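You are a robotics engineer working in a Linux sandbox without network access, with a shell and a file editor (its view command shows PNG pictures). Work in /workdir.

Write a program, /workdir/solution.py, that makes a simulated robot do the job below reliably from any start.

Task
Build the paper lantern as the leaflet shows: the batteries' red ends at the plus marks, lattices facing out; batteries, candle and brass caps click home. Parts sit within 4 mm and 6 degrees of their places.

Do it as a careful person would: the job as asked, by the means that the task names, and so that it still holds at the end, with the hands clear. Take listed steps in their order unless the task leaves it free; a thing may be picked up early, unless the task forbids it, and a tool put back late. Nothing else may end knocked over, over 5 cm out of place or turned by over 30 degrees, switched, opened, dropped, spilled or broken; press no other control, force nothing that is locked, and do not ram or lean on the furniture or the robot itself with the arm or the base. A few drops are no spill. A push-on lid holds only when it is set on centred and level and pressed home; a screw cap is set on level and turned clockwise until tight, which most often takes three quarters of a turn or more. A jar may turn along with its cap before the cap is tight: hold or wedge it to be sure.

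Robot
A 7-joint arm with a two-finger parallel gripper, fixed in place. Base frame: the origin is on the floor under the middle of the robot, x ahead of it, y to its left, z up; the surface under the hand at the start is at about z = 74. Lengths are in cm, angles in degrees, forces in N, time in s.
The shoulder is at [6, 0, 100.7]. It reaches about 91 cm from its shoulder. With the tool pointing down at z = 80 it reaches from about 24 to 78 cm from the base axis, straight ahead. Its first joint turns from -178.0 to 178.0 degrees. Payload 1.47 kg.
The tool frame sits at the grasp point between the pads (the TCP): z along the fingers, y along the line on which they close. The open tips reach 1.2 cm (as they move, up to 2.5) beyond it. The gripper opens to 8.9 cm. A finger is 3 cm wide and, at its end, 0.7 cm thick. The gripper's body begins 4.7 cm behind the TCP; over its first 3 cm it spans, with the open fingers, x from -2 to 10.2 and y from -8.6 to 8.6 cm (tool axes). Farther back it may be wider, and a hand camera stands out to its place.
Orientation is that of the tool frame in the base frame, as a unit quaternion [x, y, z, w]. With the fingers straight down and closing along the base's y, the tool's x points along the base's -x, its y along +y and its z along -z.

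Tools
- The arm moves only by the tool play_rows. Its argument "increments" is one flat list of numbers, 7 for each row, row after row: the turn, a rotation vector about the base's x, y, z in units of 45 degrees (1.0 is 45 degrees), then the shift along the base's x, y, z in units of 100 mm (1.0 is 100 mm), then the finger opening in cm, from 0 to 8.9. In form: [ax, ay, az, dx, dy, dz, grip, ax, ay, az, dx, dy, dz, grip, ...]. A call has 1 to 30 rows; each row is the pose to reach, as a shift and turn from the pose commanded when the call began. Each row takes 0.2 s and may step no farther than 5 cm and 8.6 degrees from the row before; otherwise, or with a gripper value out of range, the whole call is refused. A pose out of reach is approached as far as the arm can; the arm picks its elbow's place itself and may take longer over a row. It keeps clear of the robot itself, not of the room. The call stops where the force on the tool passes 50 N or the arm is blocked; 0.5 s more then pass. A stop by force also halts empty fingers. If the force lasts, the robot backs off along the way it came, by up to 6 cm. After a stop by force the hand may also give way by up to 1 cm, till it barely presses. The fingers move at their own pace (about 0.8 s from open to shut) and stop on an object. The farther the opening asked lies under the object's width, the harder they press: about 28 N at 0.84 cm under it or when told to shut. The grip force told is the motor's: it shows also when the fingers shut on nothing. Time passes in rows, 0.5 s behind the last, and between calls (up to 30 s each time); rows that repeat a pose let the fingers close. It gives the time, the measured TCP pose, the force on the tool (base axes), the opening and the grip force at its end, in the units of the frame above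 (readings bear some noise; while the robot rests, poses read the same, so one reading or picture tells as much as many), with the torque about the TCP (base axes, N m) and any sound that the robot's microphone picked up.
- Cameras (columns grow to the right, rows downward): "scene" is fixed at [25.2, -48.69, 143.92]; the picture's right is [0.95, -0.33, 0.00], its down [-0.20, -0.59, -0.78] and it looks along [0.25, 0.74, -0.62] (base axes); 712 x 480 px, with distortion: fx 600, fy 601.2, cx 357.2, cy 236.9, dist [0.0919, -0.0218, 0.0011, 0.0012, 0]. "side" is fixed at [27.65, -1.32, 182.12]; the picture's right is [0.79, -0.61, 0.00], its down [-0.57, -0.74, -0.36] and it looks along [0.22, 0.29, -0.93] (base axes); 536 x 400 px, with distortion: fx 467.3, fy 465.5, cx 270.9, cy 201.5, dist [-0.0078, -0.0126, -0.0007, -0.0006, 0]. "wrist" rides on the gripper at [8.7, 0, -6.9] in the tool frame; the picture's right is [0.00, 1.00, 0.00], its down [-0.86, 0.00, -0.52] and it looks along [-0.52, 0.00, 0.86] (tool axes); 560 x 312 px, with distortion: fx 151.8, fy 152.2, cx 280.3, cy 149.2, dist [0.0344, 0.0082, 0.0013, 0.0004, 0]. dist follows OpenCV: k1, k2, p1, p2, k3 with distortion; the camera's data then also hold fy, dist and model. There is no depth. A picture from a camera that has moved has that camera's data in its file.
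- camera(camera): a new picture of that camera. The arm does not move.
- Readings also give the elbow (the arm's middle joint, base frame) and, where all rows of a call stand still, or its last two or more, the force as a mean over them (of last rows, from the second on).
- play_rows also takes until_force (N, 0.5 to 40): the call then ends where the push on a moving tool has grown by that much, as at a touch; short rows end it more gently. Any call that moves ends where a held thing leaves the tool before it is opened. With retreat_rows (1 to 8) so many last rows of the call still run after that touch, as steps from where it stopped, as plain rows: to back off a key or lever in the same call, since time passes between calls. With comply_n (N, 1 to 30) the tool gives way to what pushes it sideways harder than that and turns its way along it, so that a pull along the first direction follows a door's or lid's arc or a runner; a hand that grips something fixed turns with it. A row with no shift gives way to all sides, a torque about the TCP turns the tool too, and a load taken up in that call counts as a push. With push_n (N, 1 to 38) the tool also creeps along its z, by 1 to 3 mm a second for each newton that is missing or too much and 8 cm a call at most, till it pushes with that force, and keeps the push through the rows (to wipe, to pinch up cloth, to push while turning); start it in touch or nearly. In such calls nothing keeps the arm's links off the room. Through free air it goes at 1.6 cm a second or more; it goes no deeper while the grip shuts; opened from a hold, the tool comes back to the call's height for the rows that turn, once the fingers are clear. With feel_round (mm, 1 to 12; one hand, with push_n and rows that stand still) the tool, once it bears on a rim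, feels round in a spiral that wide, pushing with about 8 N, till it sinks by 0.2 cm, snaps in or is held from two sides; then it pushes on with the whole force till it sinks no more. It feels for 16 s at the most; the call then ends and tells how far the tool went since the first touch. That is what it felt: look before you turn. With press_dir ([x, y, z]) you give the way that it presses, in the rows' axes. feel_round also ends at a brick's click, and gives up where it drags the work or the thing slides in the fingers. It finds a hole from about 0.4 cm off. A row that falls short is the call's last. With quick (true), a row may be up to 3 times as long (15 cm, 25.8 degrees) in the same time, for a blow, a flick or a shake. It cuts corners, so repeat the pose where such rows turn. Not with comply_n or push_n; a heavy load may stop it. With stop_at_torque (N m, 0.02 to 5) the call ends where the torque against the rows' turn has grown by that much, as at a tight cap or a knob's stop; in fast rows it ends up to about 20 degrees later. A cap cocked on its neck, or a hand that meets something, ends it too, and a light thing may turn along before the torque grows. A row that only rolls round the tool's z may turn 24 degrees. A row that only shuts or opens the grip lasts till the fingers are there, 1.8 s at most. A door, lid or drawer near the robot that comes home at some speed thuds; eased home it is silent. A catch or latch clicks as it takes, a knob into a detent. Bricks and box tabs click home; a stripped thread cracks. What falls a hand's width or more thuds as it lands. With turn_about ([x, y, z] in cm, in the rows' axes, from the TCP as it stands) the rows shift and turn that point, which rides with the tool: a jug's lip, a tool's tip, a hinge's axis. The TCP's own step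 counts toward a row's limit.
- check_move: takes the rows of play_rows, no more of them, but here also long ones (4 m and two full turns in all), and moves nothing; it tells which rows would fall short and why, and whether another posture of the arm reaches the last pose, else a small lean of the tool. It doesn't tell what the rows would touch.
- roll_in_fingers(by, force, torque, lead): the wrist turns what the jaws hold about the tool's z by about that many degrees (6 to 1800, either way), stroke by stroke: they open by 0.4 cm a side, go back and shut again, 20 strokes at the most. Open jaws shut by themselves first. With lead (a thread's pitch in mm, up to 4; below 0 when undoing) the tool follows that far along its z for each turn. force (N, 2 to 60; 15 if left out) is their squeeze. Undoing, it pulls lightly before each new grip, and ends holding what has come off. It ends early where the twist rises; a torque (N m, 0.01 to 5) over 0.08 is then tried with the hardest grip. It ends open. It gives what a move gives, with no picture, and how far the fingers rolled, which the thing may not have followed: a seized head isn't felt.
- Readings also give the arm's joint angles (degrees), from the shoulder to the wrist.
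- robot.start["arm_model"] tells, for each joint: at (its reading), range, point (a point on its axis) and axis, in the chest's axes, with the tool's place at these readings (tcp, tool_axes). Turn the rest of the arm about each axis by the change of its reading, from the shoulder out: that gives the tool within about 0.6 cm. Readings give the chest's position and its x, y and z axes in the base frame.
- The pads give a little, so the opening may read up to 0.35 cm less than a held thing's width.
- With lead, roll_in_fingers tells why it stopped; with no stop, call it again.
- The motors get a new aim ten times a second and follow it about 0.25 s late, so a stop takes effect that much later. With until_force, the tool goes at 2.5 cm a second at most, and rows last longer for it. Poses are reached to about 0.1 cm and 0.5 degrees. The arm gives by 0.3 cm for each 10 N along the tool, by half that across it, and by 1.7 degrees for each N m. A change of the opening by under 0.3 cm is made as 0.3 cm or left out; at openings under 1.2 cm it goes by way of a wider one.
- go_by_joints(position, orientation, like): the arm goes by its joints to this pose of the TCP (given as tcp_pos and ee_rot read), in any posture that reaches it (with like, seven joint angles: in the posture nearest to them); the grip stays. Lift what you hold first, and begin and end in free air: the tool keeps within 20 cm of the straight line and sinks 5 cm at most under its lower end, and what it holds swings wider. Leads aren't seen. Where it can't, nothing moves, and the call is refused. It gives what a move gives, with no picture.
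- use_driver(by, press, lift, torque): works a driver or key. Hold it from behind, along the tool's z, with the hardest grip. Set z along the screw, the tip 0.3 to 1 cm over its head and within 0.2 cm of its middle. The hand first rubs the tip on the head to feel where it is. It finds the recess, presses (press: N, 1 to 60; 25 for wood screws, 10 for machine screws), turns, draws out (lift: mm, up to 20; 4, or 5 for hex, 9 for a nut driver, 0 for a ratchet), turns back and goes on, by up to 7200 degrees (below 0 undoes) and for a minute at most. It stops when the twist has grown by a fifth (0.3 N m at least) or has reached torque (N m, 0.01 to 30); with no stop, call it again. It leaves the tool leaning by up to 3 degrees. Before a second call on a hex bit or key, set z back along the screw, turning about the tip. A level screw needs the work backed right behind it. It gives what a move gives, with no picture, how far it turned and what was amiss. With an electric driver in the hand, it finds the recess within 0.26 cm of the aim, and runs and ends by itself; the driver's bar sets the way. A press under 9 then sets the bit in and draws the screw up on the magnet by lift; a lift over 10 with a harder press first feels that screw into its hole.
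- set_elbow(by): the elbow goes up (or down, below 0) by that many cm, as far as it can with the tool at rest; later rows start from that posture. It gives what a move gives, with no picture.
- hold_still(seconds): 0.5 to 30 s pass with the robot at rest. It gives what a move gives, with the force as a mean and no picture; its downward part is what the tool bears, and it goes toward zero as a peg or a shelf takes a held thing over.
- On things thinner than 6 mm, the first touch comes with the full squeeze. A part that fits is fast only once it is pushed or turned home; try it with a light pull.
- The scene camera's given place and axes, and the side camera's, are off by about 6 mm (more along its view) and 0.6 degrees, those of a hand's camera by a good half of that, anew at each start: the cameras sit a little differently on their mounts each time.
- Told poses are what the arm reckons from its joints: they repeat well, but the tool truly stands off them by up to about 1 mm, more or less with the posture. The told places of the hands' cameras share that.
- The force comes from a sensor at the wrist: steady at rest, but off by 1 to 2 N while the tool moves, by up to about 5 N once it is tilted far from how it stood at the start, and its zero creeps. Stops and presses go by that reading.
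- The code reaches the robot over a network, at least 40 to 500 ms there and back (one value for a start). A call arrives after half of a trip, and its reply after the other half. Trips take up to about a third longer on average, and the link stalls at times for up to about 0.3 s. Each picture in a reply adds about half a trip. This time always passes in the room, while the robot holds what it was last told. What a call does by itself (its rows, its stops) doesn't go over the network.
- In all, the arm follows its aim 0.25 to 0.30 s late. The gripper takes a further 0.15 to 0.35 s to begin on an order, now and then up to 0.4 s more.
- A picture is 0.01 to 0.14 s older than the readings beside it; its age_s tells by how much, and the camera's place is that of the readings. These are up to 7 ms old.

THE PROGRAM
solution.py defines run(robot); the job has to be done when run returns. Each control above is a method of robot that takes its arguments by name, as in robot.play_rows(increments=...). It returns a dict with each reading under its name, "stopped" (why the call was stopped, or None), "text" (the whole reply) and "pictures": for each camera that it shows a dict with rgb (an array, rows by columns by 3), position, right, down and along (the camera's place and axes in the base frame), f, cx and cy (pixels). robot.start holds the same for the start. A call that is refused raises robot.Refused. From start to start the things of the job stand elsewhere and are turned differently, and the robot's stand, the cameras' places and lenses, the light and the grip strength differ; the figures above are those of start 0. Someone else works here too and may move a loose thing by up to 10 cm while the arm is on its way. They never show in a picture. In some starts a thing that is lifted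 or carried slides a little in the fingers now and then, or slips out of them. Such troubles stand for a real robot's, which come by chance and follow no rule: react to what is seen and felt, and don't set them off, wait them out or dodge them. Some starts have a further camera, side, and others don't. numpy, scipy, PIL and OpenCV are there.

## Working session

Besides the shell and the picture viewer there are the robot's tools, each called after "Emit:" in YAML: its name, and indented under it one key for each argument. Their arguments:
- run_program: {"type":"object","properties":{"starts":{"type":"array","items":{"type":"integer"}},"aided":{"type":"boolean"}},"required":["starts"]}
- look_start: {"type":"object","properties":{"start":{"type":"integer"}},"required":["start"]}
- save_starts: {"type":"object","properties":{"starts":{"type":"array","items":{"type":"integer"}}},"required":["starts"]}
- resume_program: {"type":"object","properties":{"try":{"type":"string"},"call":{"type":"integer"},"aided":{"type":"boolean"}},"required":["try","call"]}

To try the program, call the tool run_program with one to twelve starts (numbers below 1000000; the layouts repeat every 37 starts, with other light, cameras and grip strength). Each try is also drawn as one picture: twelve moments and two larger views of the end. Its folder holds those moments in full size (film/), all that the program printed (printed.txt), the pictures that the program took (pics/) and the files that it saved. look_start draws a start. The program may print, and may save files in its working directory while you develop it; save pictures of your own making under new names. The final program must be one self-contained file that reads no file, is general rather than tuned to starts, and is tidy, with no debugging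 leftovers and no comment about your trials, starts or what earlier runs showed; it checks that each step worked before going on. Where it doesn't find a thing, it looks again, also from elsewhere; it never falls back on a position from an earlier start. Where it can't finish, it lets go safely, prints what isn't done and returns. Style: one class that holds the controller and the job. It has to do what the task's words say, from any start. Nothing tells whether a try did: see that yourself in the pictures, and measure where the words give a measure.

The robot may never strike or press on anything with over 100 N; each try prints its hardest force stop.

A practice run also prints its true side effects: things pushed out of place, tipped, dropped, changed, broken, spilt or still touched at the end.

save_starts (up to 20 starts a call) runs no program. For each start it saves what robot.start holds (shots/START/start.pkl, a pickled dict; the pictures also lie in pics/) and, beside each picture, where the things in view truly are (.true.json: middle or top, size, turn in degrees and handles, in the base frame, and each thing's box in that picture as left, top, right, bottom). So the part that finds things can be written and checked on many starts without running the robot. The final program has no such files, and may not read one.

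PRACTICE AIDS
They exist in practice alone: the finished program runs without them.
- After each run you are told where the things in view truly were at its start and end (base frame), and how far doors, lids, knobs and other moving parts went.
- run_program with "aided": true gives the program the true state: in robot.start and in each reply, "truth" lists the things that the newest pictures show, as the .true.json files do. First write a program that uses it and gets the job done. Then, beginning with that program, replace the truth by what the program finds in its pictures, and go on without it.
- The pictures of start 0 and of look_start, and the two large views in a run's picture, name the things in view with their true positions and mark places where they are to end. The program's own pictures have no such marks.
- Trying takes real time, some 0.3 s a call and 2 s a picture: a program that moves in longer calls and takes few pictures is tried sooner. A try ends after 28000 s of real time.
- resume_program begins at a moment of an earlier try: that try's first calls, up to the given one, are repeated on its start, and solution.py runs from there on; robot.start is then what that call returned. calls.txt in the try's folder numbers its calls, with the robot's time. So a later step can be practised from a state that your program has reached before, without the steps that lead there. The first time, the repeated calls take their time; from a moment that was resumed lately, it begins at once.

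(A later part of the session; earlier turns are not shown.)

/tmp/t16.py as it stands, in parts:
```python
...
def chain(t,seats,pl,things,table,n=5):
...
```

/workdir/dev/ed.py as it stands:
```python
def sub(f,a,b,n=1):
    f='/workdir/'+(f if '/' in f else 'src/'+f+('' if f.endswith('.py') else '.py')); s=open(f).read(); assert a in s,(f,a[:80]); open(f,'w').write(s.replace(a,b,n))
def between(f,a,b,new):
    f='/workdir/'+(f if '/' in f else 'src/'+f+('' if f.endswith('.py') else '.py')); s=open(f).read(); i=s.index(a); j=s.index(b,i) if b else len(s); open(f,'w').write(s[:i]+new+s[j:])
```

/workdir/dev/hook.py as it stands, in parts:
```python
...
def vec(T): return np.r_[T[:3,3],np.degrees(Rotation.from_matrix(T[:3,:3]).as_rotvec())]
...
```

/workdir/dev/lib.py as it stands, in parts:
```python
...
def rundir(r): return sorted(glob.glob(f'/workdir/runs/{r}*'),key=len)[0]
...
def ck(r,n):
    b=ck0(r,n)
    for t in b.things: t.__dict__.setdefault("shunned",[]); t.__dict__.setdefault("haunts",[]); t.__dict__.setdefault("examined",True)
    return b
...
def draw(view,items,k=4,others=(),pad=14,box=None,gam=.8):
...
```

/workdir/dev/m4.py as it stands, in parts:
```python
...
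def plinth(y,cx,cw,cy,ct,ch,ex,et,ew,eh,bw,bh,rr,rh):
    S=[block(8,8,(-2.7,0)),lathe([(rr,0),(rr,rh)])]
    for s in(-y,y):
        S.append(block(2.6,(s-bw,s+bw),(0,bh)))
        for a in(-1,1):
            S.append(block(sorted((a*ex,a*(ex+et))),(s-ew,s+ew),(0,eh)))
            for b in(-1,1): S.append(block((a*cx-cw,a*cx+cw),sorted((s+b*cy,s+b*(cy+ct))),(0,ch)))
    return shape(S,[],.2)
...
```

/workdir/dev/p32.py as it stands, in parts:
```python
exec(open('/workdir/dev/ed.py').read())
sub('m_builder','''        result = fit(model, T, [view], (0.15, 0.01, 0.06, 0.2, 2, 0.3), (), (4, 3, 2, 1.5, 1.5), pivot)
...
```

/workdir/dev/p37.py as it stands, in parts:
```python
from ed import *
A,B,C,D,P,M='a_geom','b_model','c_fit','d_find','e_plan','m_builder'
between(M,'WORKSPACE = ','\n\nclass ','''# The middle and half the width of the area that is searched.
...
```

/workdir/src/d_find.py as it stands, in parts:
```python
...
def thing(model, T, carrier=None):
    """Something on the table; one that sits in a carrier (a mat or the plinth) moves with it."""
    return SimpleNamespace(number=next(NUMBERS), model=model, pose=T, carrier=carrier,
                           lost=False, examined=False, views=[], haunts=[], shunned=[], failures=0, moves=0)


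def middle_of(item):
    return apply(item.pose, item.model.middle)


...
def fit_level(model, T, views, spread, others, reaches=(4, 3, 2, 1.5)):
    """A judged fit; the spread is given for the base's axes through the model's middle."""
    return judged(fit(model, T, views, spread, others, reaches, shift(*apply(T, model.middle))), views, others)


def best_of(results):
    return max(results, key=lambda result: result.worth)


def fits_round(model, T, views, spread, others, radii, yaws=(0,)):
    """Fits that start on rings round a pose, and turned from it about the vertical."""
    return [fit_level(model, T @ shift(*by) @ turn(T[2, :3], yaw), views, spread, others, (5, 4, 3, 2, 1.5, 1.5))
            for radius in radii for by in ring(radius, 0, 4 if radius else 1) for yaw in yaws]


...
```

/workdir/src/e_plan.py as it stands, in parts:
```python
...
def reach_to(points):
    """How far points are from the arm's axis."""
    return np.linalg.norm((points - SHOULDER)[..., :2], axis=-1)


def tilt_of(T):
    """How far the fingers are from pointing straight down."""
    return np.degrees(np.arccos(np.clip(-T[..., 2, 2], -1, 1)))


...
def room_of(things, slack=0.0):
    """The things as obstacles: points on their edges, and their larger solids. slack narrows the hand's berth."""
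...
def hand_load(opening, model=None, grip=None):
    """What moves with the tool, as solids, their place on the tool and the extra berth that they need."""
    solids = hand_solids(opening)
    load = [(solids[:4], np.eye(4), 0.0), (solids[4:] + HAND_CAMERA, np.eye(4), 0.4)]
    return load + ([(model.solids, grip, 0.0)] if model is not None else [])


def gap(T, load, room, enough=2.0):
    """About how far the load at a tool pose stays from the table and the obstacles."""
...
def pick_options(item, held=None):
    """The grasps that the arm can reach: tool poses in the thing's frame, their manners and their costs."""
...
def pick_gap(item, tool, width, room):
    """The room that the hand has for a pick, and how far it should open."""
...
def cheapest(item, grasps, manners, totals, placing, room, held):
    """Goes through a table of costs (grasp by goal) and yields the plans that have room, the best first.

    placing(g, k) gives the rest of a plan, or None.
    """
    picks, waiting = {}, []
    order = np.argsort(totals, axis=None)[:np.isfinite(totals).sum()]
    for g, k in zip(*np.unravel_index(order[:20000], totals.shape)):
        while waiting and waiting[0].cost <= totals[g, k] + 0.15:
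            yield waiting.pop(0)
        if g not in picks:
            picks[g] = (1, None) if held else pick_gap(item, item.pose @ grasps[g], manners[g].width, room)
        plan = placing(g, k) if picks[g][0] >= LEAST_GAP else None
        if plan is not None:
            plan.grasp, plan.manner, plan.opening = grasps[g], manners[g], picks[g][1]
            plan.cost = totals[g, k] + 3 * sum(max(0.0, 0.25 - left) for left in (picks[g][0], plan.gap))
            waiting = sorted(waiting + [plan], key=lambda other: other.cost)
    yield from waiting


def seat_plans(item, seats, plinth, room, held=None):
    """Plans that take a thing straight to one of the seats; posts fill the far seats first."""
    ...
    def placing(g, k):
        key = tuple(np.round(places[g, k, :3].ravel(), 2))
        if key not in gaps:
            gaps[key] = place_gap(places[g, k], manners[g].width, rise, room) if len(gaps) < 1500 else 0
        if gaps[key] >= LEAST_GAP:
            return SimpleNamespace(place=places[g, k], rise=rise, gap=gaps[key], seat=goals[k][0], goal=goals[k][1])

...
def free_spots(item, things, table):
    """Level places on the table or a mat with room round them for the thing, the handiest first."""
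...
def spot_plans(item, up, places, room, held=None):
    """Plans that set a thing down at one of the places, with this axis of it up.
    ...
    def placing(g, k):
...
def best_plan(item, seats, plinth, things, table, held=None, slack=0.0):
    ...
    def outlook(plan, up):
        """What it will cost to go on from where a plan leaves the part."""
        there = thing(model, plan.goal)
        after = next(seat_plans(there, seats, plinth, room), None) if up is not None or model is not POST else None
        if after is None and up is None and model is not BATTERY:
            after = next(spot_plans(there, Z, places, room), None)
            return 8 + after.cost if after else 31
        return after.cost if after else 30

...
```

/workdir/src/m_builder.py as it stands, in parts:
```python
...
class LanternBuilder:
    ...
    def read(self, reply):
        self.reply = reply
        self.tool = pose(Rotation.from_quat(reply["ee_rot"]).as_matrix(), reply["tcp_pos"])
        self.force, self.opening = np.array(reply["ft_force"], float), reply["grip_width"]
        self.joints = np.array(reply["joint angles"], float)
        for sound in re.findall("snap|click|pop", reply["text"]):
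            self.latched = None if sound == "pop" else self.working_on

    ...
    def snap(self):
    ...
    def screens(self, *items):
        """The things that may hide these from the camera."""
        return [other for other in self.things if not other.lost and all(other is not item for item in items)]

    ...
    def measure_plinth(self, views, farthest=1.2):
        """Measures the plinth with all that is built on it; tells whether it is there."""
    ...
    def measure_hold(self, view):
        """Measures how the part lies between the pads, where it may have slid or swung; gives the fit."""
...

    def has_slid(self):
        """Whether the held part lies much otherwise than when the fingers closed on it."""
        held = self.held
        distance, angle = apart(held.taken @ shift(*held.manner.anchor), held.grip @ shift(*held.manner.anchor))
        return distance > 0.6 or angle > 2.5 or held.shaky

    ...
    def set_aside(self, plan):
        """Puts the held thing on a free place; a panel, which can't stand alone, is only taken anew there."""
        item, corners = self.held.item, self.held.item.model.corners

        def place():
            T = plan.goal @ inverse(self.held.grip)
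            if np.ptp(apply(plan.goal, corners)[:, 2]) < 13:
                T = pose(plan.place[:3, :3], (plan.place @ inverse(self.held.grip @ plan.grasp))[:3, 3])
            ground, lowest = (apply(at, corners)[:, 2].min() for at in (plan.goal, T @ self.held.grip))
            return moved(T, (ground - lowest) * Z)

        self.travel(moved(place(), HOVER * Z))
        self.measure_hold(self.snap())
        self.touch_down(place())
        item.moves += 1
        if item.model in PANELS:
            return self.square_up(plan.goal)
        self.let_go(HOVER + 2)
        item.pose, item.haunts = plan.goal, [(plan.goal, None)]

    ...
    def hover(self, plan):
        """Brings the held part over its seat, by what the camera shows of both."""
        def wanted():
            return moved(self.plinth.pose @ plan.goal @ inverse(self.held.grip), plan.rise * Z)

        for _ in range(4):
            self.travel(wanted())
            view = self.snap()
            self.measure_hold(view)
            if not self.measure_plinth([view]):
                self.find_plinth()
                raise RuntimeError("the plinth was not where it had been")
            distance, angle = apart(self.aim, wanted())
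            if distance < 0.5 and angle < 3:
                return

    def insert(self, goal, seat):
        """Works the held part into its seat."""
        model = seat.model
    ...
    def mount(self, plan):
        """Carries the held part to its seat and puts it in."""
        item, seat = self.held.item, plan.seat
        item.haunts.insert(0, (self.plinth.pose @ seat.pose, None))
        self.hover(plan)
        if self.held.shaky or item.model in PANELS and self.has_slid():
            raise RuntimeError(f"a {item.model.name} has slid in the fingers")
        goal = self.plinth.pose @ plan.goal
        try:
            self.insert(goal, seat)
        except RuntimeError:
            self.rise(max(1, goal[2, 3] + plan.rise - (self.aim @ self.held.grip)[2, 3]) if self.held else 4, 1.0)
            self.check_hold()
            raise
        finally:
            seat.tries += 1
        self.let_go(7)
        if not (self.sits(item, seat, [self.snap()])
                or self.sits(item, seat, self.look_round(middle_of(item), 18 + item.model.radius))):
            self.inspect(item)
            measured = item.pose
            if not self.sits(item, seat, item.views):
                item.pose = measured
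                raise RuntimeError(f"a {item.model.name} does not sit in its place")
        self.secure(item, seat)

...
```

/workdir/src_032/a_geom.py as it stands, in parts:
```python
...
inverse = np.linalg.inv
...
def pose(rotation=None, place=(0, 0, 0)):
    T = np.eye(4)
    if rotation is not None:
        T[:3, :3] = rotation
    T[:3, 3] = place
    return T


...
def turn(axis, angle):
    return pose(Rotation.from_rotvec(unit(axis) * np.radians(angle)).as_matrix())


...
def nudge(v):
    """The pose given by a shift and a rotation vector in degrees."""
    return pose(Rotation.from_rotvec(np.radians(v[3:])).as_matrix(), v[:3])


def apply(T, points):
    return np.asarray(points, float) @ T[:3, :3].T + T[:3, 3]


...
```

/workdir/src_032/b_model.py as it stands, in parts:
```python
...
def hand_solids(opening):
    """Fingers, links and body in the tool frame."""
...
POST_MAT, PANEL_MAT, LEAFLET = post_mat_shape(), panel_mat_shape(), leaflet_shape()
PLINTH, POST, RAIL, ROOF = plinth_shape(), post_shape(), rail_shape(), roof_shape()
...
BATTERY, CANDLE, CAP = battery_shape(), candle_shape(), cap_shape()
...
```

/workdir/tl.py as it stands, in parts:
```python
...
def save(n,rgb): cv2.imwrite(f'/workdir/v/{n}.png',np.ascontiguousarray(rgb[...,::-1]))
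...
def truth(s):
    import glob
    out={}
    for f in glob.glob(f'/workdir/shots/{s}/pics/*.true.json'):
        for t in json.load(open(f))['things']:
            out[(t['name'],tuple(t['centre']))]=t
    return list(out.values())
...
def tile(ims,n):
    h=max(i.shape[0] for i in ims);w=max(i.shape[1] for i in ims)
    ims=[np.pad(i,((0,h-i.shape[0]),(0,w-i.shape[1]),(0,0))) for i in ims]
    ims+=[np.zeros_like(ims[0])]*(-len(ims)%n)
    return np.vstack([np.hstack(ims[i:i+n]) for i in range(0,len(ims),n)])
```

```bash
cd /workdir && cat dev/t16.py; grep -n "met something\|plan battery" runs/033_start63/log.txt | cut -c1-200 | head -20; grep "until_force': 5" runs/033_start63/calls.log | cut -c1-260 | head -10
```

```text
exec(open('/workdir/dev/lib.py').read())
import time
def chain(t,seats,pl,things,table,n=5):
    txt=f'{t.model.name[:4]} r{np.linalg.norm(middle_of(t)[:2]-SHOULDER[:2]):.0f}'
    for k in range(n):
        t0=time.time(); p=best_plan(t,seats,pl,things,table) or best_plan(t,seats,pl,things,table,None,.15)
        if p is None: return txt+f' NONE({time.time()-t0:.0f}s) at{t.pose[:3,3]} z{t.pose[:3,2]}',None
        txt+=f' {"seat" if p.seat else "stage"}{p.cost:.1f}'+(f'({tilt_of(t.pose@p.grasp):.0f}/{tilt_of(p.place):.0f})' if p.cost>3 else '')+(f'[{time.time()-t0:.0f}s]' if time.time()-t0>6 else '')
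        if p.seat: return txt,p
        t.pose=p.goal; t.moves+=1
    return txt+' LOOP',None
def scene(s):
    things,table,out=_U(open(f'/workdir/runs/016_start{s}/collect.pkl','rb')).load()
    for t in things: t.moves=0; t.shunned=[]
    for t,vs in out:
        if t.model in (BATTERY,CANDLE,CAP) and len(vs)>1:
            oth=[o for o in things if o is not t]; t.pose=identify(t.model,plan_under(t,oth),vs[:2],oth).pose
    return things,table,next(t for t in things if t.model is PLINTH)
if sys.argv[0].endswith('t16.py'):
  for s in map(int,sys.argv[1:]):
    things,table,pl=scene(s); res=[]
    for name,seats in leaflet_steps():
        m=seats[0].model
        for t in [t for t in things if t.model is m and t.carrier is not pl and (m is not RAIL or t.pose[2,2]*seats[0].pose[2,2]>0)][:len(seats)]:
            txt,p=chain(t,seats,pl,things,table)
            if p is None or p.cost>3.5 or 'stage' in txt: res.append(txt)
            seat=p.seat if p else seats[0]; t.pose=pl.pose@seat.pose; t.carrier=pl; seats.remove(seat)
    print(s,'; '.join(res))
23:32 73s plan battery None cost 1.2 open 2.1 gap 0.28 tilt 2/0 [  -2.1    -0.06    0.6  -126.4    -1.93 -126.4 ]
29:52 105s plan battery ('batteries', 0) cost 1.1 open 3.2 gap 0.12 tilt 0/2 [  -2.25   -0.07    0.   -126.4    -1.93 -126.4 ]
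42:80 148s plan battery None cost 4.7 open 2.1 gap 0.60 tilt 15/0 [ -2.23   0.6    2.02 102.02 -13.43 132.95]
44:85 158s TROUBLE the fingers met something at a battery
47:89 163s plan battery None cost 5.7 open 2.1 gap 0.60 tilt 23/7 [ -2.28   0.61   1.71   8.83  67.1  -13.21]
49:94 174s TROUBLE the fingers met something at a battery
52:98 181s plan battery None cost 7.8 open 2.1 gap 0.46 tilt 30/14 [ -2.28   0.61   1.4   83.33 -10.97 144.34]
54:103 190s TROUBLE the fingers met something at a battery
57:107 195s plan battery None cost 9.2 open 2.1 gap 0.48 tilt 15/0 [ -2.23   0.6    2.02   9.81  74.55 -12.78]
59:112 205s TROUBLE the fingers met something at a battery
62:116 212s plan battery None cost 10.3 open 2.1 gap 0.33 tilt 15/0 [ -2.23   0.6    2.02 102.02 -13.42 132.95]
64:121 220s TROUBLE the fingers met something at a battery
67:125 225s plan battery None cost 11.0 open 2.1 gap 0.56 tilt 30/14 [ -2.28   0.61   1.4    7.85  59.64 -13.59]
69:130 236s TROUBLE the fingers met something at a battery
73:135 244s plan battery None cost 12.6 open 2.1 gap 0.53 tilt 37/21 [ -2.25   0.6    1.1   73.54  -9.68 149.13]
80:156 277s plan battery ('batteries', 1) cost 1.3 open 3.2 gap 0.12 tilt 1/0 [ -2.17   0.58  -0.   119.28 -15.7  119.28]
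36 82.9 play_rows 11r g2.1 {'until_force': 5} [47.71, -51.5, 77.59] F [-0.2, 0.0, -0.2] T [0.02, -0.03, 0.0] w 2.03 0.1 [-21, 61, -47, 73, 44, 63, 35] 
56 112.7 play_rows 12r g3.2 {'until_force': 5} [46.04, -17.8, 76.95] F [0.1, 0.2, -0.1] T [-0.02, 0.01, 0.0] w 3.15 0.0 [-22, 15, -2, 136, 1, 29, 5] 
62 119.7 play_rows 6r g0.5 {'until_force': 5} [59.43, -12.44, 81.28] F [0.3, 0.1, -0.7] T [-0.02, 0.04, -0.01] w 1.41 20.7 [-17, 26, 3, 109, 1, 45, -2] 
72 136.1 play_rows 10r g0.0 {'until_force': 5} [59.4, -12.39, 81.37] F [0.0, 0.5, 0.1] T [-0.07, 0.02, 0.0] w 0.0 21.9 [-15, 26, 2, 109, -1, 45, 1] stopped in row 9: the force on the tool changed by as much as was asked; the commanded pose now lies on the row'
84 157.2 play_rows 12r g2.1 {'until_force': 5} [60.34, -53.9, 77.5] F [1.0, -0.8, 1.5] T [-0.02, 0.05, -0.02] w 2.07 0.1 [-46, 68, 0, 46, 9, 53, -34] stopped in row 11: the force on the tool changed by as much as was asked; the commanded pose now lies on the r
93 172.9 play_rows 12r g2.1 {'until_force': 5} [59.95, -53.72, 77.65] F [0.9, -0.9, 2.8] T [-0.03, 0.04, -0.03] w 2.07 0.0 [-33, 63, -25, 62, 46, 45, 126] stopped in row 12: the force on the tool changed by as much as was asked; the commanded pose now lies on 
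102 188.6 play_rows 13r g2.1 {'until_force': 5} [59.64, -53.58, 77.67] F [-0.2, 0.3, 2.6] T [0.02, 0.12, -0.02] w 2.07 0.1 [-55, 57, 12, 74, 14, 26, -46] stopped in row 11: the force on the tool changed by as much as was asked; the commanded pose now lies on t
111 203.7 play_rows 11r g2.1 {'until_force': 5} [60.37, -53.82, 77.58] F [-0.1, 0.3, 2.4] T [0.02, 0.06, 0.0] w 2.07 0.2 [-36, 71, -27, 45, 39, 58, 136] stopped in row 11: the force on the tool changed by as much as was asked; the commanded pose now lies on th
120 219.0 play_rows 12r g2.1 {'until_force': 5} [60.42, -53.93, 77.4] F [0.0, -0.3, 1.2] T [-0.04, 0.0, -0.01] w 2.07 0.0 [-48, 69, 2, 44, 7, 54, -34] stopped in row 12: the force on the tool changed by as much as was asked; the commanded pose now lies on the 
129 234.8 play_rows 14r g2.1 {'until_force': 5} [59.52, -53.56, 77.7] F [-0.3, 0.2, 1.9] T [0.02, 0.11, -0.01] w 2.07 0.1 [-35, 58, -18, 71, 53, 34, 116] stopped in row 11: the force on the tool changed by as much as was asked; the commanded pose now lies on t
```

```bash
cd /workdir && python - <<'E'
import json
for l in open('runs/033_start63/truth.log'):
    n,j=l.split(' ',1); n=int(n)
    if n<140:
        t=json.loads(j); print(n,[(x[0][:12],x[1],x[2],x[3]) for x in t if 'batt' in x[0] or 'mat' in x[0]])
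E
grep "mat of" runs/033_start63/log.txt | cut -c1-200
```

```text
4 [('lantern batt', [58.6, -53.2, 74.7], -17.0, 0), ('lantern batt', [48.0, -51.0, 75.5], -107.0, 0)]
6 [('lantern batt', [58.6, -53.2, 74.7], -17.0, 0), ('lantern batt', [48.0, -51.0, 75.5], -107.0, 0)]
8 [('lantern batt', [58.6, -53.2, 74.7], -17.0, 0), ('lantern batt', [48.0, -51.0, 75.5], -107.0, 0)]
10 [('lantern batt', [58.6, -53.2, 74.7], -17.0, 0), ('lantern batt', [48.0, -51.0, 75.5], -107.0, 0)]
13 [('lantern batt', [58.6, -53.2, 74.7], -17.0, 0), ('lantern batt', [48.0, -51.0, 75.5], -107.0, 0)]
15 [('lantern batt', [58.6, -53.2, 74.7], -17.0, 0), ('lantern batt', [48.0, -51.0, 75.5], -107.0, 0)]
17 [('lantern batt', [58.6, -53.2, 74.7], -17.0, 0), ('lantern batt', [48.0, -51.0, 75.5], -107.0, 0)]
19 [('lantern batt', [58.6, -53.2, 74.7], -17.0, 0), ('lantern batt', [48.0, -51.0, 75.5], -107.0, 0)]
21 [('lantern batt', [58.6, -53.2, 74.7], -17.0, 0), ('lantern batt', [48.0, -51.0, 75.5], -107.0, 0)]
24 [('lantern batt', [58.6, -53.2, 74.7], -17.0, 0), ('lantern batt', [48.0, -51.0, 75.5], -107.0, 0)]
26 [('lantern batt', [58.6, -53.2, 74.7], -17.0, 0), ('lantern batt', [48.0, -51.0, 75.5], -107.0, 0)]
28 [('lantern batt', [58.6, -53.2, 74.7], -17.0, 0), ('lantern batt', [48.0, -51.0, 75.5], -107.0, 0)]
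30 [('lantern batt', [58.6, -53.2, 74.7], -17.0, 0), ('lantern batt', [48.0, -51.0, 75.5], -107.0, 0)]
32 [('lantern batt', [58.6, -53.2, 74.7], -17.0, 0), ('lantern batt', [48.0, -51.0, 75.5], -107.0, 0)]
34 [('lantern batt', [58.6, -53.2, 74.7], -17.0, 0), ('lantern batt', [48.0, -51.0, 75.5], -107.0, 0)]
39 [('lantern batt', [58.6, -53.2, 74.7], -17.0, 0), ('lantern batt', [47.9, -51.1, 79.2], -106.0, 2)]
41 [('lantern batt', [58.6, -53.2, 74.7], -17.0, 0), ('lantern batt', [46.1, -17.9, 77.7], -30.0, 3)]
50 [('lantern batt', [58.6, -53.2, 74.7], -17.0, 0), ('lantern batt', [46.1, -17.8, 74.7], -30.0, 13)]
52 [('lantern batt', [58.6, -53.2, 74.7], -17.0, 0), ('lantern batt', [46.1, -17.8, 74.7], -30.0, 13)]
54 [('lantern batt', [58.6, -53.2, 74.7], -17.0, 0), ('lantern batt', [46.1, -17.8, 74.7], -30.0, 13)]
59 [('lantern batt', [58.6, -53.2, 74.7], -17.0, 0), ('lantern batt', [46.1, -17.7, 78.4], -30.0, 14)]
61 [('lantern batt', [58.6, -53.2, 74.7], -17.0, 0), ('lantern batt', [59.5, -12.2, 81.7], -13.0, 12)]
69 [('lantern batt', [58.6, -53.2, 74.7], -17.0, 0), ('lantern batt', [59.5, -12.3, 78.3], -13.0, 13)]
78 [('lantern batt', [58.6, -53.2, 74.7], -17.0, 0), ('lantern batt', [59.6, -12.3, 77.9], -13.0, 13)]
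80 [('lantern batt', [58.6, -53.2, 74.7], -17.0, 0), ('lantern batt', [59.6, -12.3, 77.9], -13.0, 13)]
82 [('lantern batt', [58.6, -53.2, 74.7], -17.0, 0), ('lantern batt', [59.6, -12.3, 77.9], -13.0, 13)]
87 [('lantern batt', [58.6, -53.2, 74.7], -17.0, 0), ('lantern batt', [59.6, -12.3, 77.9], -13.0, 13)]
89 [('lantern batt', [58.6, -53.2, 74.7], -17.0, 0), ('lantern batt', [59.6, -12.3, 77.9], -13.0, 13)]
91 [('lantern batt', [58.6, -53.2, 74.7], -17.0, 0), ('lantern batt', [59.6, -12.3, 77.9], -13.0, 13)]
96 [('lantern batt', [58.6, -53.2, 74.7], -17.0, 0), ('lantern batt', [59.6, -12.3, 77.9], -13.0, 13)]
98 [('lantern batt', [58.6, -53.2, 74.7], -17.0, 0), ('lantern batt', [59.6, -12.3, 77.9], -13.0, 13)]
100 [('lantern batt', [58.6, -53.2, 74.7], -17.0, 0), ('lantern batt', [59.6, -12.3, 77.9], -13.0, 13)]
105 [('lantern batt', [58.6, -53.2, 74.7], -17.0, 0), ('lantern batt', [59.6, -12.3, 77.9], -13.0, 13)]
107 [('lantern batt', [58.6, -53.2, 74.7], -17.0, 0), ('lantern batt', [59.6, -12.3, 77.9], -13.0, 13)]
109 [('lantern batt', [58.6, -53.2, 74.7], -17.0, 0), ('lantern batt', [59.6, -12.3, 77.9], -13.0, 13)]
114 [('lantern batt', [58.6, -53.2, 74.7], -17.0, 0), ('lantern batt', [59.6, -12.3, 77.9], -13.0, 13)]
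116 [('lantern batt', [58.6, -53.2, 74.7], -17.0, 0), ('lantern batt', [59.6, -12.3, 77.9], -13.0, 13)]
118 [('lantern batt', [58.6, -53.2, 74.7], -17.0, 0), ('lantern batt', [59.6, -12.3, 77.9], -13.0, 13)]
123 [('lantern batt', [58.6, -53.2, 74.7], -17.0, 0), ('lantern batt', [59.6, -12.3, 77.9], -13.0, 13)]
125 [('lantern batt', [58.6, -53.2, 74.7], -17.0, 0), ('lantern batt', [59.6, -12.3, 77.9], -13.0, 13)]
127 [('lantern batt', [58.6, -53.2, 74.7], -17.0, 0), ('lantern batt', [59.6, -12.3, 77.9], -13.0, 13)]
133 [('lantern batt', [58.6, -53.2, 74.7], -17.0, 0), ('lantern batt', [59.6, -12.3, 77.9], -13.0, 13)]
135 [('lantern batt', [58.6, -53.2, 74.7], -17.0, 0), ('lantern batt', [59.6, -12.3, 77.9], -13.0, 13)]
138 [('lantern batt', [58.6, -53.2, 74.7], -17.0, 0), ('lantern batt', [59.6, -12.3, 77.9], -13.0, 13)]
10 13s found #1 mat of the panels s0.35 c0.99 n1572 at[62.88 20.49 75.09]
10 13s found #2 mat of the posts s0.52 c1.00 n1434 at[ 61.49 -38.02  75.49]
28 49s refit #6 mat of the panels s0.55 c0.97 n2046 at[62.16 20.46 75.12] 0.47 [-0.72 -0.03  0.02] [-0.04  0.02  1.53]
28 49s refit #7 mat of the posts s0.55 c0.99 n2172 at[ 60.66 -37.43  75.43] 0.66 [-0.82  0.59  0.03] [-0.07 -0.01  0.19]
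365 661s found #110 mat of the panels s0.67 c0.82 n862 at[62.21 20.16 75.04]
```

```bash
cd /workdir && cat > dev/t47.py <<'E'
exec(open('/workdir/dev/lib.py').read())
b=ck('033_start63',85) if __import__('os').path.exists('runs/033_start63/ck_85.pkl') else None
print(sorted(int(f.split('_')[-1][:-4]) for f in glob.glob('runs/033_start63/ck_*'))[:12])
bat=[t for t in b.things if t.model is BATTERY and t.carrier is None][0]
mat=[t for t in b.things if t.model is POST_MAT][0]
print(len(bat.views),len(mat.views), vec(mat.pose), apply(inverse(mat.pose),middle_of(bat)))
for views in (bat.views, mat.views[-2:]+bat.views):
  r=fit_level(POST_MAT,mat.pose,views,(0.5,0.5,0.03,0.1,0.1,2),b.screens(mat),(8,6,4,3,2,1.5,1.5))
  print(r.score,r.seen,vec(r.pose),apply(inverse(r.pose),middle_of(bat)))
  r=best_of(fits_round(POST_MAT,mat.pose,views,(0.5,0.5,0.03,0.1,0.1,2),b.screens(mat),(0,.5,1.1)))
  print(r.score,r.seen,vec(r.pose),apply(inverse(r.pose),middle_of(bat)))
for t in b.things:
    if t.model is POST: print(t.pose[:3,3])
import json
for l in open('runs/033_start63/truth.log'):
    n,j=l.split(' ',1)
    if int(n)==8: print([(x[1],x[2]) for x in json.loads(j) if 'post' in x[0]])
save(tile([draw(v,[(POST_MAT,mat.pose)],k=2,box=(0,0,560,312),others=b.screens(mat)) for v in bat.views[:2]],1),'v/t1.png') if 0 else None
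E
python dev/t47.py; cat tl.py | head -40
```

```text
[28, 46, 76, 85, 94, 103, 112, 121, 130, 150, 181, 200]
3 3 [ 60.66 -37.43  74.8   -0.    -0.   -92.03] [15.91 -1.61 -0.11]
0.5860262615785148 1081.6037661634614 [ 60.51 -37.57  74.83   0.05   0.04 -92.15] [15.78 -1.42 -0.13]
0.43743636725332297 1105.9354991863167 [ 59.49 -37.53  74.81   0.05   0.08 -92.16] [15.78 -0.4  -0.1 ]
0.5479258715165534 1855.4490668584472 [ 60.6  -37.48  74.81  -0.08   0.02 -92.31] [15.87 -1.47 -0.13]
0.36171796878749074 1902.2693303149874 [ 59.46 -37.43  74.8   -0.03   0.03 -92.18] [15.87 -0.36 -0.11]
[ 67.2  -28.16  76.8 ]
[ 66.97 -34.65  76.8 ]
[ 66.74 -41.15  76.8 ]
[ 66.51 -47.65  76.8 ]
[([67.3, -28.3, 83.0], -93.0), ([67.0, -34.8, 83.0], -93.0), ([66.7, -41.3, 83.0], -93.0), ([66.4, -47.7, 83.0], -93.0)]
import cv2,numpy as np,pickle,json,sys
def load(s): return pickle.load(open(f'/workdir/shots/{s}/start.pkl','rb'))
def save(n,rgb): cv2.imwrite(f'/workdir/v/{n}.png',np.ascontiguousarray(rgb[...,::-1]))
def up(a,k): return cv2.resize(a,None,fx=k,fy=k,interpolation=cv2.INTER_CUBIC)
def truth(s):
    import glob
    out={}
    for f in glob.glob(f'/workdir/shots/{s}/pics/*.true.json'):
        for t in json.load(open(f))['things']:
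            out[(t['name'],tuple(t['centre']))]=t
    return list(out.values())
def project(p,P):
    P=np.asarray(P,float)-p['position']
    x=P@p['right'];y=P@p['down'];z=P@p['along']
    x=x/z;y=y/z;k1,k2,p1,p2,k3=p['dist'];r2=x*x+y*y
    g=1+k1*r2+k2*r2*r2+k3*r2**3
    xd=x*g+2*p1*x*y+p2*(r2+2*x*x);yd=y*g+p1*(r2+2*y*y)+2*p2*x*y
    return np.stack([xd*p['f']+p['cx'],yd*p['fy']+p['cy']],-1)
def ortho(p,c,yaw,w,h,z,k):
    u,v=np.meshgrid((np.arange(int(w*k))-w*k/2)/k,(np.arange(int(h*k))-h*k/2)/k)
    a=np.radians(yaw);ex=np.array([np.cos(a),np.sin(a)]);ey=np.array([-ex[1],ex[0]])
    xy=np.array(c[:2])+u[...,None]*ex-v[...,None]*ey
    m=project(p,np.dstack([xy,np.full(u.shape,z)])).astype(np.float32)
    return cv2.remap(p['rgb'],m[...,0],m[...,1],cv2.INTER_CUBIC)
def ray(p,uv):
    K=np.array([[p['f'],0,p['cx']],[0,p['fy'],p['cy']],[0,0,1]])
    n=cv2.undistortPointsIter(np.array(uv,float).reshape(-1,1,2),K,np.array(p['dist']),None,None,(3,50,1e-9))[:,0]
    d=n[:,:1]*p['right']+n[:,1:]*p['down']+p['along']; return d/np.linalg.norm(d,axis=1,keepdims=True)
def tri(obs):
    A=np.zeros((3,3));b=np.zeros(3)
    for p,uv in obs:
        d=ray(p,uv)[0];M=np.eye(3)-np.outer(d,d);A+=M;b+=M@p['position']
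    return np.linalg.solve(A,b)
def onz(p,uv,z):
    d=ray(p,uv);return p['position']+d*((z-p['position'][2])/d[:,2:])
def tile(ims,n):
    h=max(i.shape[0] for i in ims);w=max(i.shape[1] for i in ims)
    ims=[np.pad(i,((0,h-i.shape[0]),(0,w-i.shape[1]),(0,0))) for i in ims]
    ims+=[np.zeros_like(ims[0])]*(-len(ims)%n)
    return np.vstack([np.hstack(ims[i:i+n]) for i in range(0,len(ims),n)])
```

```bash
cd /workdir && cat >> dev/t47.py <<'E'
print('bat',vec(bat.pose), bat.pose[:3,2])
for g in ([-2.23,0.6,2.02,102.02,-13.43,132.95],[-2.28,0.61,1.71,8.83,67.1,-13.21]):
    T=bat.pose@nudge(np.array(g))
    print('tool',T[:3,3],gap(T,hand_load(2.1),room_of([mat])))
    c=np.vstack([s.corners for s in hand_solids(2.1)[:2]]); c=c[c[:,2]>2]
    print(apply(inverse(mat.pose)@T,c))
E
python dev/t47.py | tail -20; sed -n 40,46p runs/033_start63/log.txt | cut -c1-220
```

```text
[([67.3, -28.3, 83.0], -93.0), ([67.0, -34.8, 83.0], -93.0), ([66.7, -41.3, 83.0], -93.0), ([66.4, -47.7, 83.0], -93.0)]
bat [ 58.49 -53.28  74.69  24.91  86.56  -1.66] [ 0.96 -0.29 -0.  ]
tool [ 60.43 -53.87  76.99] 0.11870220218840188
[[14.54  0.02 -0.61]
 [15.21 -0.16 -0.61]
 [15.29  2.82  0.17]
 [15.97  2.64  0.17]
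 [17.24 -0.71 -0.61]
 [17.92 -0.89 -0.61]
 [18.    2.09  0.17]
 [18.67  1.91  0.17]]
tool [ 60.13 -53.79  77.05] 0.08288832772825572
[[18.66  1.85  0.51]
 [17.98  2.03  0.51]
 [17.94 -0.83 -0.64]
 [17.26 -0.65 -0.64]
 [15.96  2.57  0.51]
 [15.28  2.76  0.51]
 [15.23 -0.1  -0.64]
 [14.56  0.08 -0.64]]
76 141s --- batteries cpu 31
80 148s locate #32 battery s0.67 c1.00 n298 at[ 58.52 -53.25  74.69] err[-0.08 -0.05 -0.01] yaw-0 t0 new 0.67 alone 0.73 0.4 up 0.00 [-0.05 -0.35 -0.29]
80 148s plan battery None cost 4.7 open 2.1 gap 0.60 tilt 15/0 [ -2.23   0.6    2.02 102.02 -13.43 132.95]
82 153s locate #33 battery s0.64 c1.00 n444 at[ 58.49 -53.28  74.69] err[-0.11 -0.08 -0.01] yaw-0 t0 new 0.69 alone 0.71 0.2 up -0.00 [-0.03 -0.03  0.  ]
85 158s TROUBLE the fingers met something at a battery
85 158s --- batteries cpu 34
89 163s locate #34 battery s0.65 c1.00 n300 at[ 58.52 -53.23  74.69] err[-0.08 -0.03 -0.01] yaw-0 t0 new 0.67 alone 0.71 0.4 up 0.00 [ 0.03  0.05 -0.  ]
```

```bash
cd /workdir && cat > dev/p38.py <<'E'
exec(open('/workdir/dev/ed.py').read())
sub('m_builder','''    def has_slid(self):
        """Whether the held part lies much otherwise than when the fingers closed on it."""''','''    def has_slid(self, allowed=0.6):
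        """Whether the held part lies much otherwise than when the fingers closed on it."""''')
sub('m_builder','return distance > 0.6 or angle > 2.5 or held.shaky','return distance > allowed or angle > 2.5 or held.shaky')
sub('m_builder','''        """Brings the held part over its seat, by what the camera shows of both."""''','''        """Brings the held part over its seat, by what the camera shows of both; gives the fit of the part."""''')
sub('m_builder','''            view = self.snap()
            self.measure_hold(view)
            if not self.measure_plinth([view]):''','''            view = self.snap()
            seen = self.measure_hold(view)
            if not self.measure_plinth([view]):''')
sub('m_builder','''            if distance < 0.5 and angle < 3:
                return

''','''            if distance < 0.5 and angle < 3:
                break
        return seen

''')
sub('m_builder','''        self.hover(plan)
        if self.held.shaky or item.model in PANELS and self.has_slid():''','''        well_seen = self.hover(plan).score > 0.55
        if self.held.shaky or item.model in PANELS and self.has_slid(3 if well_seen else 0.6):''')
sub('m_builder','''        item.moves += 1
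''','''        item.moves, item.examined = item.moves + 1, False
''')
sub('e_plan','''        if after is None and up is None and model is not BATTERY:
            after = next(spot_plans(there, Z, places, room), None)''','''        if after is None and (up is None or up[0]) and model is not BATTERY:
            after = next(spot_plans(there, seats[0].pose[2, :3], places, room), None)''')
sub('e_plan','''            plan.cost = totals[g, k] + 3 * sum(max(0.0, 0.25 - left) for left in (picks[g][0], plan.gap))''','''            tight = np.maximum(0, 0.25 - np.array([picks[g][0], plan.gap]))
            plan.cost = totals[g, k] + tight @ (3 * max(1, item.failures) ** 2, 3)''')
sub('e_plan','''    placing(g, k) gives the rest of a plan, or None.
''','''    placing(g, k) gives the rest of a plan, or None. A tight pick costs more with each failure.
''')
E
python dev/p38.py; grep -n "rail" runs/033_start91/log.txt | cut -c1-210 | tail -32
```

```text
268:538 983s hold #166 rail s0.71 c0.85 n536 at[63.93 -4.13 78.31] err[-0.07 -0.03  0.01] yaw0 t0 [ 0.02  0.02 -0.45] | alt 0.71 n535 [ 0.02  0.02 -0.46] 1.99
269:540 984s hold #167 rail s0.65 c0.79 n536 at[63.95 -4.03 77.68] err[-0.05 -0.03 -0.02] yaw0 t0 [ 0.   -0.    0.03] | alt 0.65 n536 [ 0.   -0.    0.03] 1.99
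270:545 993s --- upper rails cpu 106
272:550 997s locate #168 rail s0.57 c1.00 n1134 at[63.94 -4.08 74.61] err[-0.16 -0.08  0.01] yaw-0 t0 new 0.64 alone 0.64 0.2 up 1.00 [-0.06 -0.08  0.01]
273:550 997s plan rail None cost 0.4 open 3.8 gap 0.25 tilt 0/0 [  0.     0.     2.15 180.    -0.     0.  ]
274:552 1002s locate #169 rail s0.53 c1.00 n1658 at[63.96 -4.06 74.61] err[-0.14 -0.06  0.01] yaw-0 t0 new 0.48 alone 0.52 0.4 up 1.00 [0.02 0.02 0.  ]
275:557 1009s hold #170 rail s0.69 c0.80 n536 at[63.85 -4.03 78.29] err[-0.15 -0.03 -0.01] yaw-0 t0 [-0.    0.04 -0.44] | alt 0.69 n536 [-0.    0.05 -0.49] 1.99
276:559 1010s hold #171 rail s0.64 c0.89 n536 at[64.06 -3.98 77.62] err[-0.14  0.02 -0.08] yaw-0 t0 [-0.    0.01  0.03] | alt 0.64 n536 [-0.    0.01  0.03] 1.99
277:564 1019s --- upper rails cpu 109
278:568 1023s locate #172 rail s0.58 c1.00 n1142 at[64.02 -3.96 74.62] err[-0.08 -0.06  0.02] yaw0 t0 new 0.64 alone 0.64 0.2 up 1.00 [0.02 0.04 0.02]
279:568 1023s TROUBLE there is no way to take a rail
280:568 1023s --- upper rails cpu 113
281:572 1030s locate #173 rail s0.59 c1.00 n1265 at[64.06 -3.95 74.62] err[-0.04 -0.05  0.02] yaw-0 t0 new 0.64 alone 0.63 0.2 up 1.00 [ 0.04  0.01 -0.  ]
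282:572 1030s TROUBLE there is no way to take a rail
283:572 1030s --- upper rails cpu 116
284:576 1036s locate #174 rail s0.57 c1.00 n1133 at[64.02 -3.97 74.6 ] err[-0.08 -0.07  0.  ] yaw0 t0 new 0.63 alone 0.64 0.1 up 1.00 [-0.03 -0.03 -0.01]
285:576 1036s TROUBLE there is no way to take a rail
286:576 1036s --- upper rails cpu 119
287:580 1043s locate #175 rail s0.59 c1.00 n1258 at[64.05 -3.94 74.62] err[-0.05 -0.04  0.02] yaw-0 t0 new 0.64 alone 0.64 0.1 up 1.00 [0.03 0.03 0.01]
288:580 1043s TROUBLE there is no way to take a rail
289:580 1043s --- upper rails cpu 122
290:584 1050s locate #176 rail s0.57 c1.00 n1134 at[64.02 -3.96 74.61] err[-0.08 -0.06  0.01] yaw-0 t0 new 0.64 alone 0.64 0.1 up 1.00 [-0.03 -0.01 -0.  ]
291:584 1050s TROUBLE there is no way to take a rail
292:584 1050s --- upper rails cpu 125
293:588 1056s locate #177 rail s0.58 c1.00 n1265 at[64.06 -3.95 74.62] err[-0.04 -0.05  0.02] yaw-0 t0 new 0.63 alone 0.63 0.1 up 1.00 [0.04 0.01 0.  ]
294:588 1056s TROUBLE there is no way to take a rail
295:588 1056s --- upper rails cpu 128
296:592 1063s locate #178 rail s0.58 c1.00 n1137 at[64.01 -3.96 74.62] err[-0.09 -0.06  0.02] yaw-0 t0 new 0.65 alone 0.65 0.2 up 1.00 [-0.05 -0.01  0.01]
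297:592 1063s TROUBLE there is no way to take a rail
298:592 1063s --- upper rails cpu 131
299:596 1070s locate #179 rail s0.59 c1.00 n1263 at[64.06 -3.95 74.61] err[-0.04 -0.05  0.01] yaw-0 t0 new 0.64 alone 0.63 0.0 up 1.00 [ 0.05  0.01 -0.01]
300:596 1070s TROUBLE there is no way to take a rail
```

```bash
cd /workdir && cat > dev/t48.py <<'E'
exec(open('/workdir/dev/t16.py').read())
b=ck('033_start91',545)
seats=[s for s in b.steps[6][1] if s.part is None]
t=[t for t in b.things if t.model is RAIL and t.carrier is None][0]
t.moves=0;t.shunned=[];t.failures=1
print(len(seats),t.pose[2,2],chain(t,seats,b.plinth,b.things,b.table)[0])
# flipped rails in other layouts
for run in ('033_start84','033_start85','033_start87','033_start88','033_start89','033_start90','033_start92'):
    ns=sorted(int(f.split('_')[-1][:-4]) for f in glob.glob(rundir(run)+'/ck_*'))
    for n in ns:
        b=ck(run,n)
        if all(s.part for s in b.steps[5][1]): break
    seats=[s for s in b.steps[6][1] if s.part is None]
    t=[t for t in b.things if t.model is RAIL and t.carrier is None][0]
    t.pose=t.pose@turn(X,180); t.failures=1
    print(run,chain(t,seats,b.plinth,b.things,b.table)[0],flush=True)
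E
python dev/t48.py
```

```text
1 1.0 rail r58 stage0.4 stage0.4 stage0.4 stage0.4 stage0.4 LOOP
033_start84 rail r44 stage7.5(30/60) seat6.6(45/45)
033_start85 rail r40 stage7.5(38/52) seat6.7(45/45)
033_start87 rail r59 stage7.6(38/52)[8s] seat7.9(60/30)
033_start88 rail r40 stage7.5(30/60) seat6.7(45/45)
033_start89 rail r49 stage7.5(37/52)[9s] seat6.7(45/45)
033_start90 rail r47 stage7.5(37/52) seat7.5(52/38)
033_start92 rail r44 stage7.5(38/52)[8s] seat6.8(45/45)
```

```bash
cd /workdir && cat > dev/t49.py <<'E'
exec(open('/workdir/dev/t16.py').read())
b=ck('033_start91',545)
seats=[s for s in b.steps[6][1] if s.part is None]
t=[t for t in b.things if t.model is RAIL and t.carrier is None][0]
t.moves=0;t.shunned=[];t.failures=1
print('plinth',vec(b.plinth.pose),reach_to(b.plinth.pose[:3,3]))
room=room_of([o for o in b.things if o is not t]); places=free_spots(t,b.things,b.table); print(places, reach_to(places))
for up in (X,-X):
    for p in itertools.islice(spot_plans(t,up,places,room),5):
        there=thing(RAIL,p.goal)
        a=next(seat_plans(there,seats,b.plinth,room),None); c=next(spot_plans(there,-Z,places,room),None)
        print(up,p.cost,p.goal[:3,3],a and a.cost,c and c.cost)
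E
python dev/t49.py
```

```text
plinth [ 46.66 -10.9   76.8    0.     0.   -62.52] 42.093850723352816
[[ 64.   -4.   74. ]
 [ 40.  -36.   74.8]
 [ 68.    0.   74. ]
 [ 66.  -10.   74. ]
 [ 70.   10.   74. ]
 [ 60.    0.   74. ]
 [ 70.   16.   74. ]
 [ 36.  -32.   74.8]
 [ 44.  -32.   74.8]
 [ 44.  -40.   74.8]] [58.14 49.52 62.   60.83 64.78 54.   65.97 43.86 49.68 55.17]
```

```bash
cd /workdir && cat >> dev/t49.py <<'E'
print(vec(t.pose))
G,M,C=pick_options(t); T=t.pose@G; tl=tilt_of(T)
for k in np.argsort(C):
    if tl[k]>28 and abs(G[k][1,1])>.9 and k%9==0: print(round(tl[k]),C[k].round(1),T[k][:3,2],pick_gap(t,T[k],M[k].width,room))
for o in b.things:
    if o.carrier is None: print(o.model.name,middle_of(o))
E
python dev/t49.py | tail -40
```

```text
plinth [ 46.66 -10.9   76.8    0.     0.   -62.52] 42.093850723352816
[[ 64.   -4.   74. ]
 [ 40.  -36.   74.8]
 [ 68.    0.   74. ]
 [ 66.  -10.   74. ]
 [ 70.   10.   74. ]
 [ 60.    0.   74. ]
 [ 70.   16.   74. ]
 [ 36.  -32.   74.8]
 [ 44.  -32.   74.8]
 [ 44.  -40.   74.8]] [58.14 49.52 62.   60.83 64.78 54.   65.97 43.86 49.68 55.17]
[64.  -4.  74.6 -0.   0.   0. ]
mat of the panels [45.72 22.34 75.1 ]
mat of the posts [ 45.68 -39.42  75.4 ]
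leaflet [ 81.24 -14.    86.55]
plinth [ 46.66 -10.9   75.97]
roof [32.11  9.8  77.07]
rail [64.  -4.  74.6]
cap [37.64 24.73 75.7 ]
cap [42.47 29.11 75.7 ]
cap [41.68 35.42 75.71]
cap [49.25 20.96 75.7 ]
```

```bash
cd /workdir && cat > dev/p39.py <<'E'
exec(open('/workdir/dev/ed.py').read())
between('e_plan','''        there = thing(model, plan.goal)''','''    choices = [(direct.cost''','''        there, wanted, halfway = thing(model, plan.goal), seats[0].pose[2, :3], up is None or bool(up[0])
        after = next(seat_plans(there, seats, plinth, room), None) if up is not None or model is not POST else None
        if after or model is BATTERY:
            return after.cost if after else 30
        onward = [wanted] if halfway else [X, -X] if up @ wanted < 0 else []
        after = next((plan for axis in onward for plan in spot_plans(there, axis, places, room)), None)
        return 16 - 8 * halfway + after.cost if after else 30 + halfway

''')
E
python dev/p39.py; time python dev/t48.py
```

```text
1 1.0 rail r58 stage0.4 stage8.1(38/52) seat6.7(45/45)
033_start84 rail r44 stage7.5(30/60)[6s] seat6.6(45/45)
033_start85 rail r40 stage7.5(38/52)[7s] seat6.7(45/45)
033_start87 rail r59 stage7.6(38/52)[9s] seat7.9(60/30)
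033_start88 rail r40 stage7.5(30/60)[6s] seat6.7(45/45)
033_start89 rail r49 stage7.5(37/52)[11s] seat6.7(45/45)
033_start90 rail r47 stage7.5(37/52) seat7.5(52/38)
033_start92 rail r44 stage7.5(38/52)[10s] seat6.8(45/45)
real	1m6.072s
user	1m4.624s
sys	0m0.515s
```

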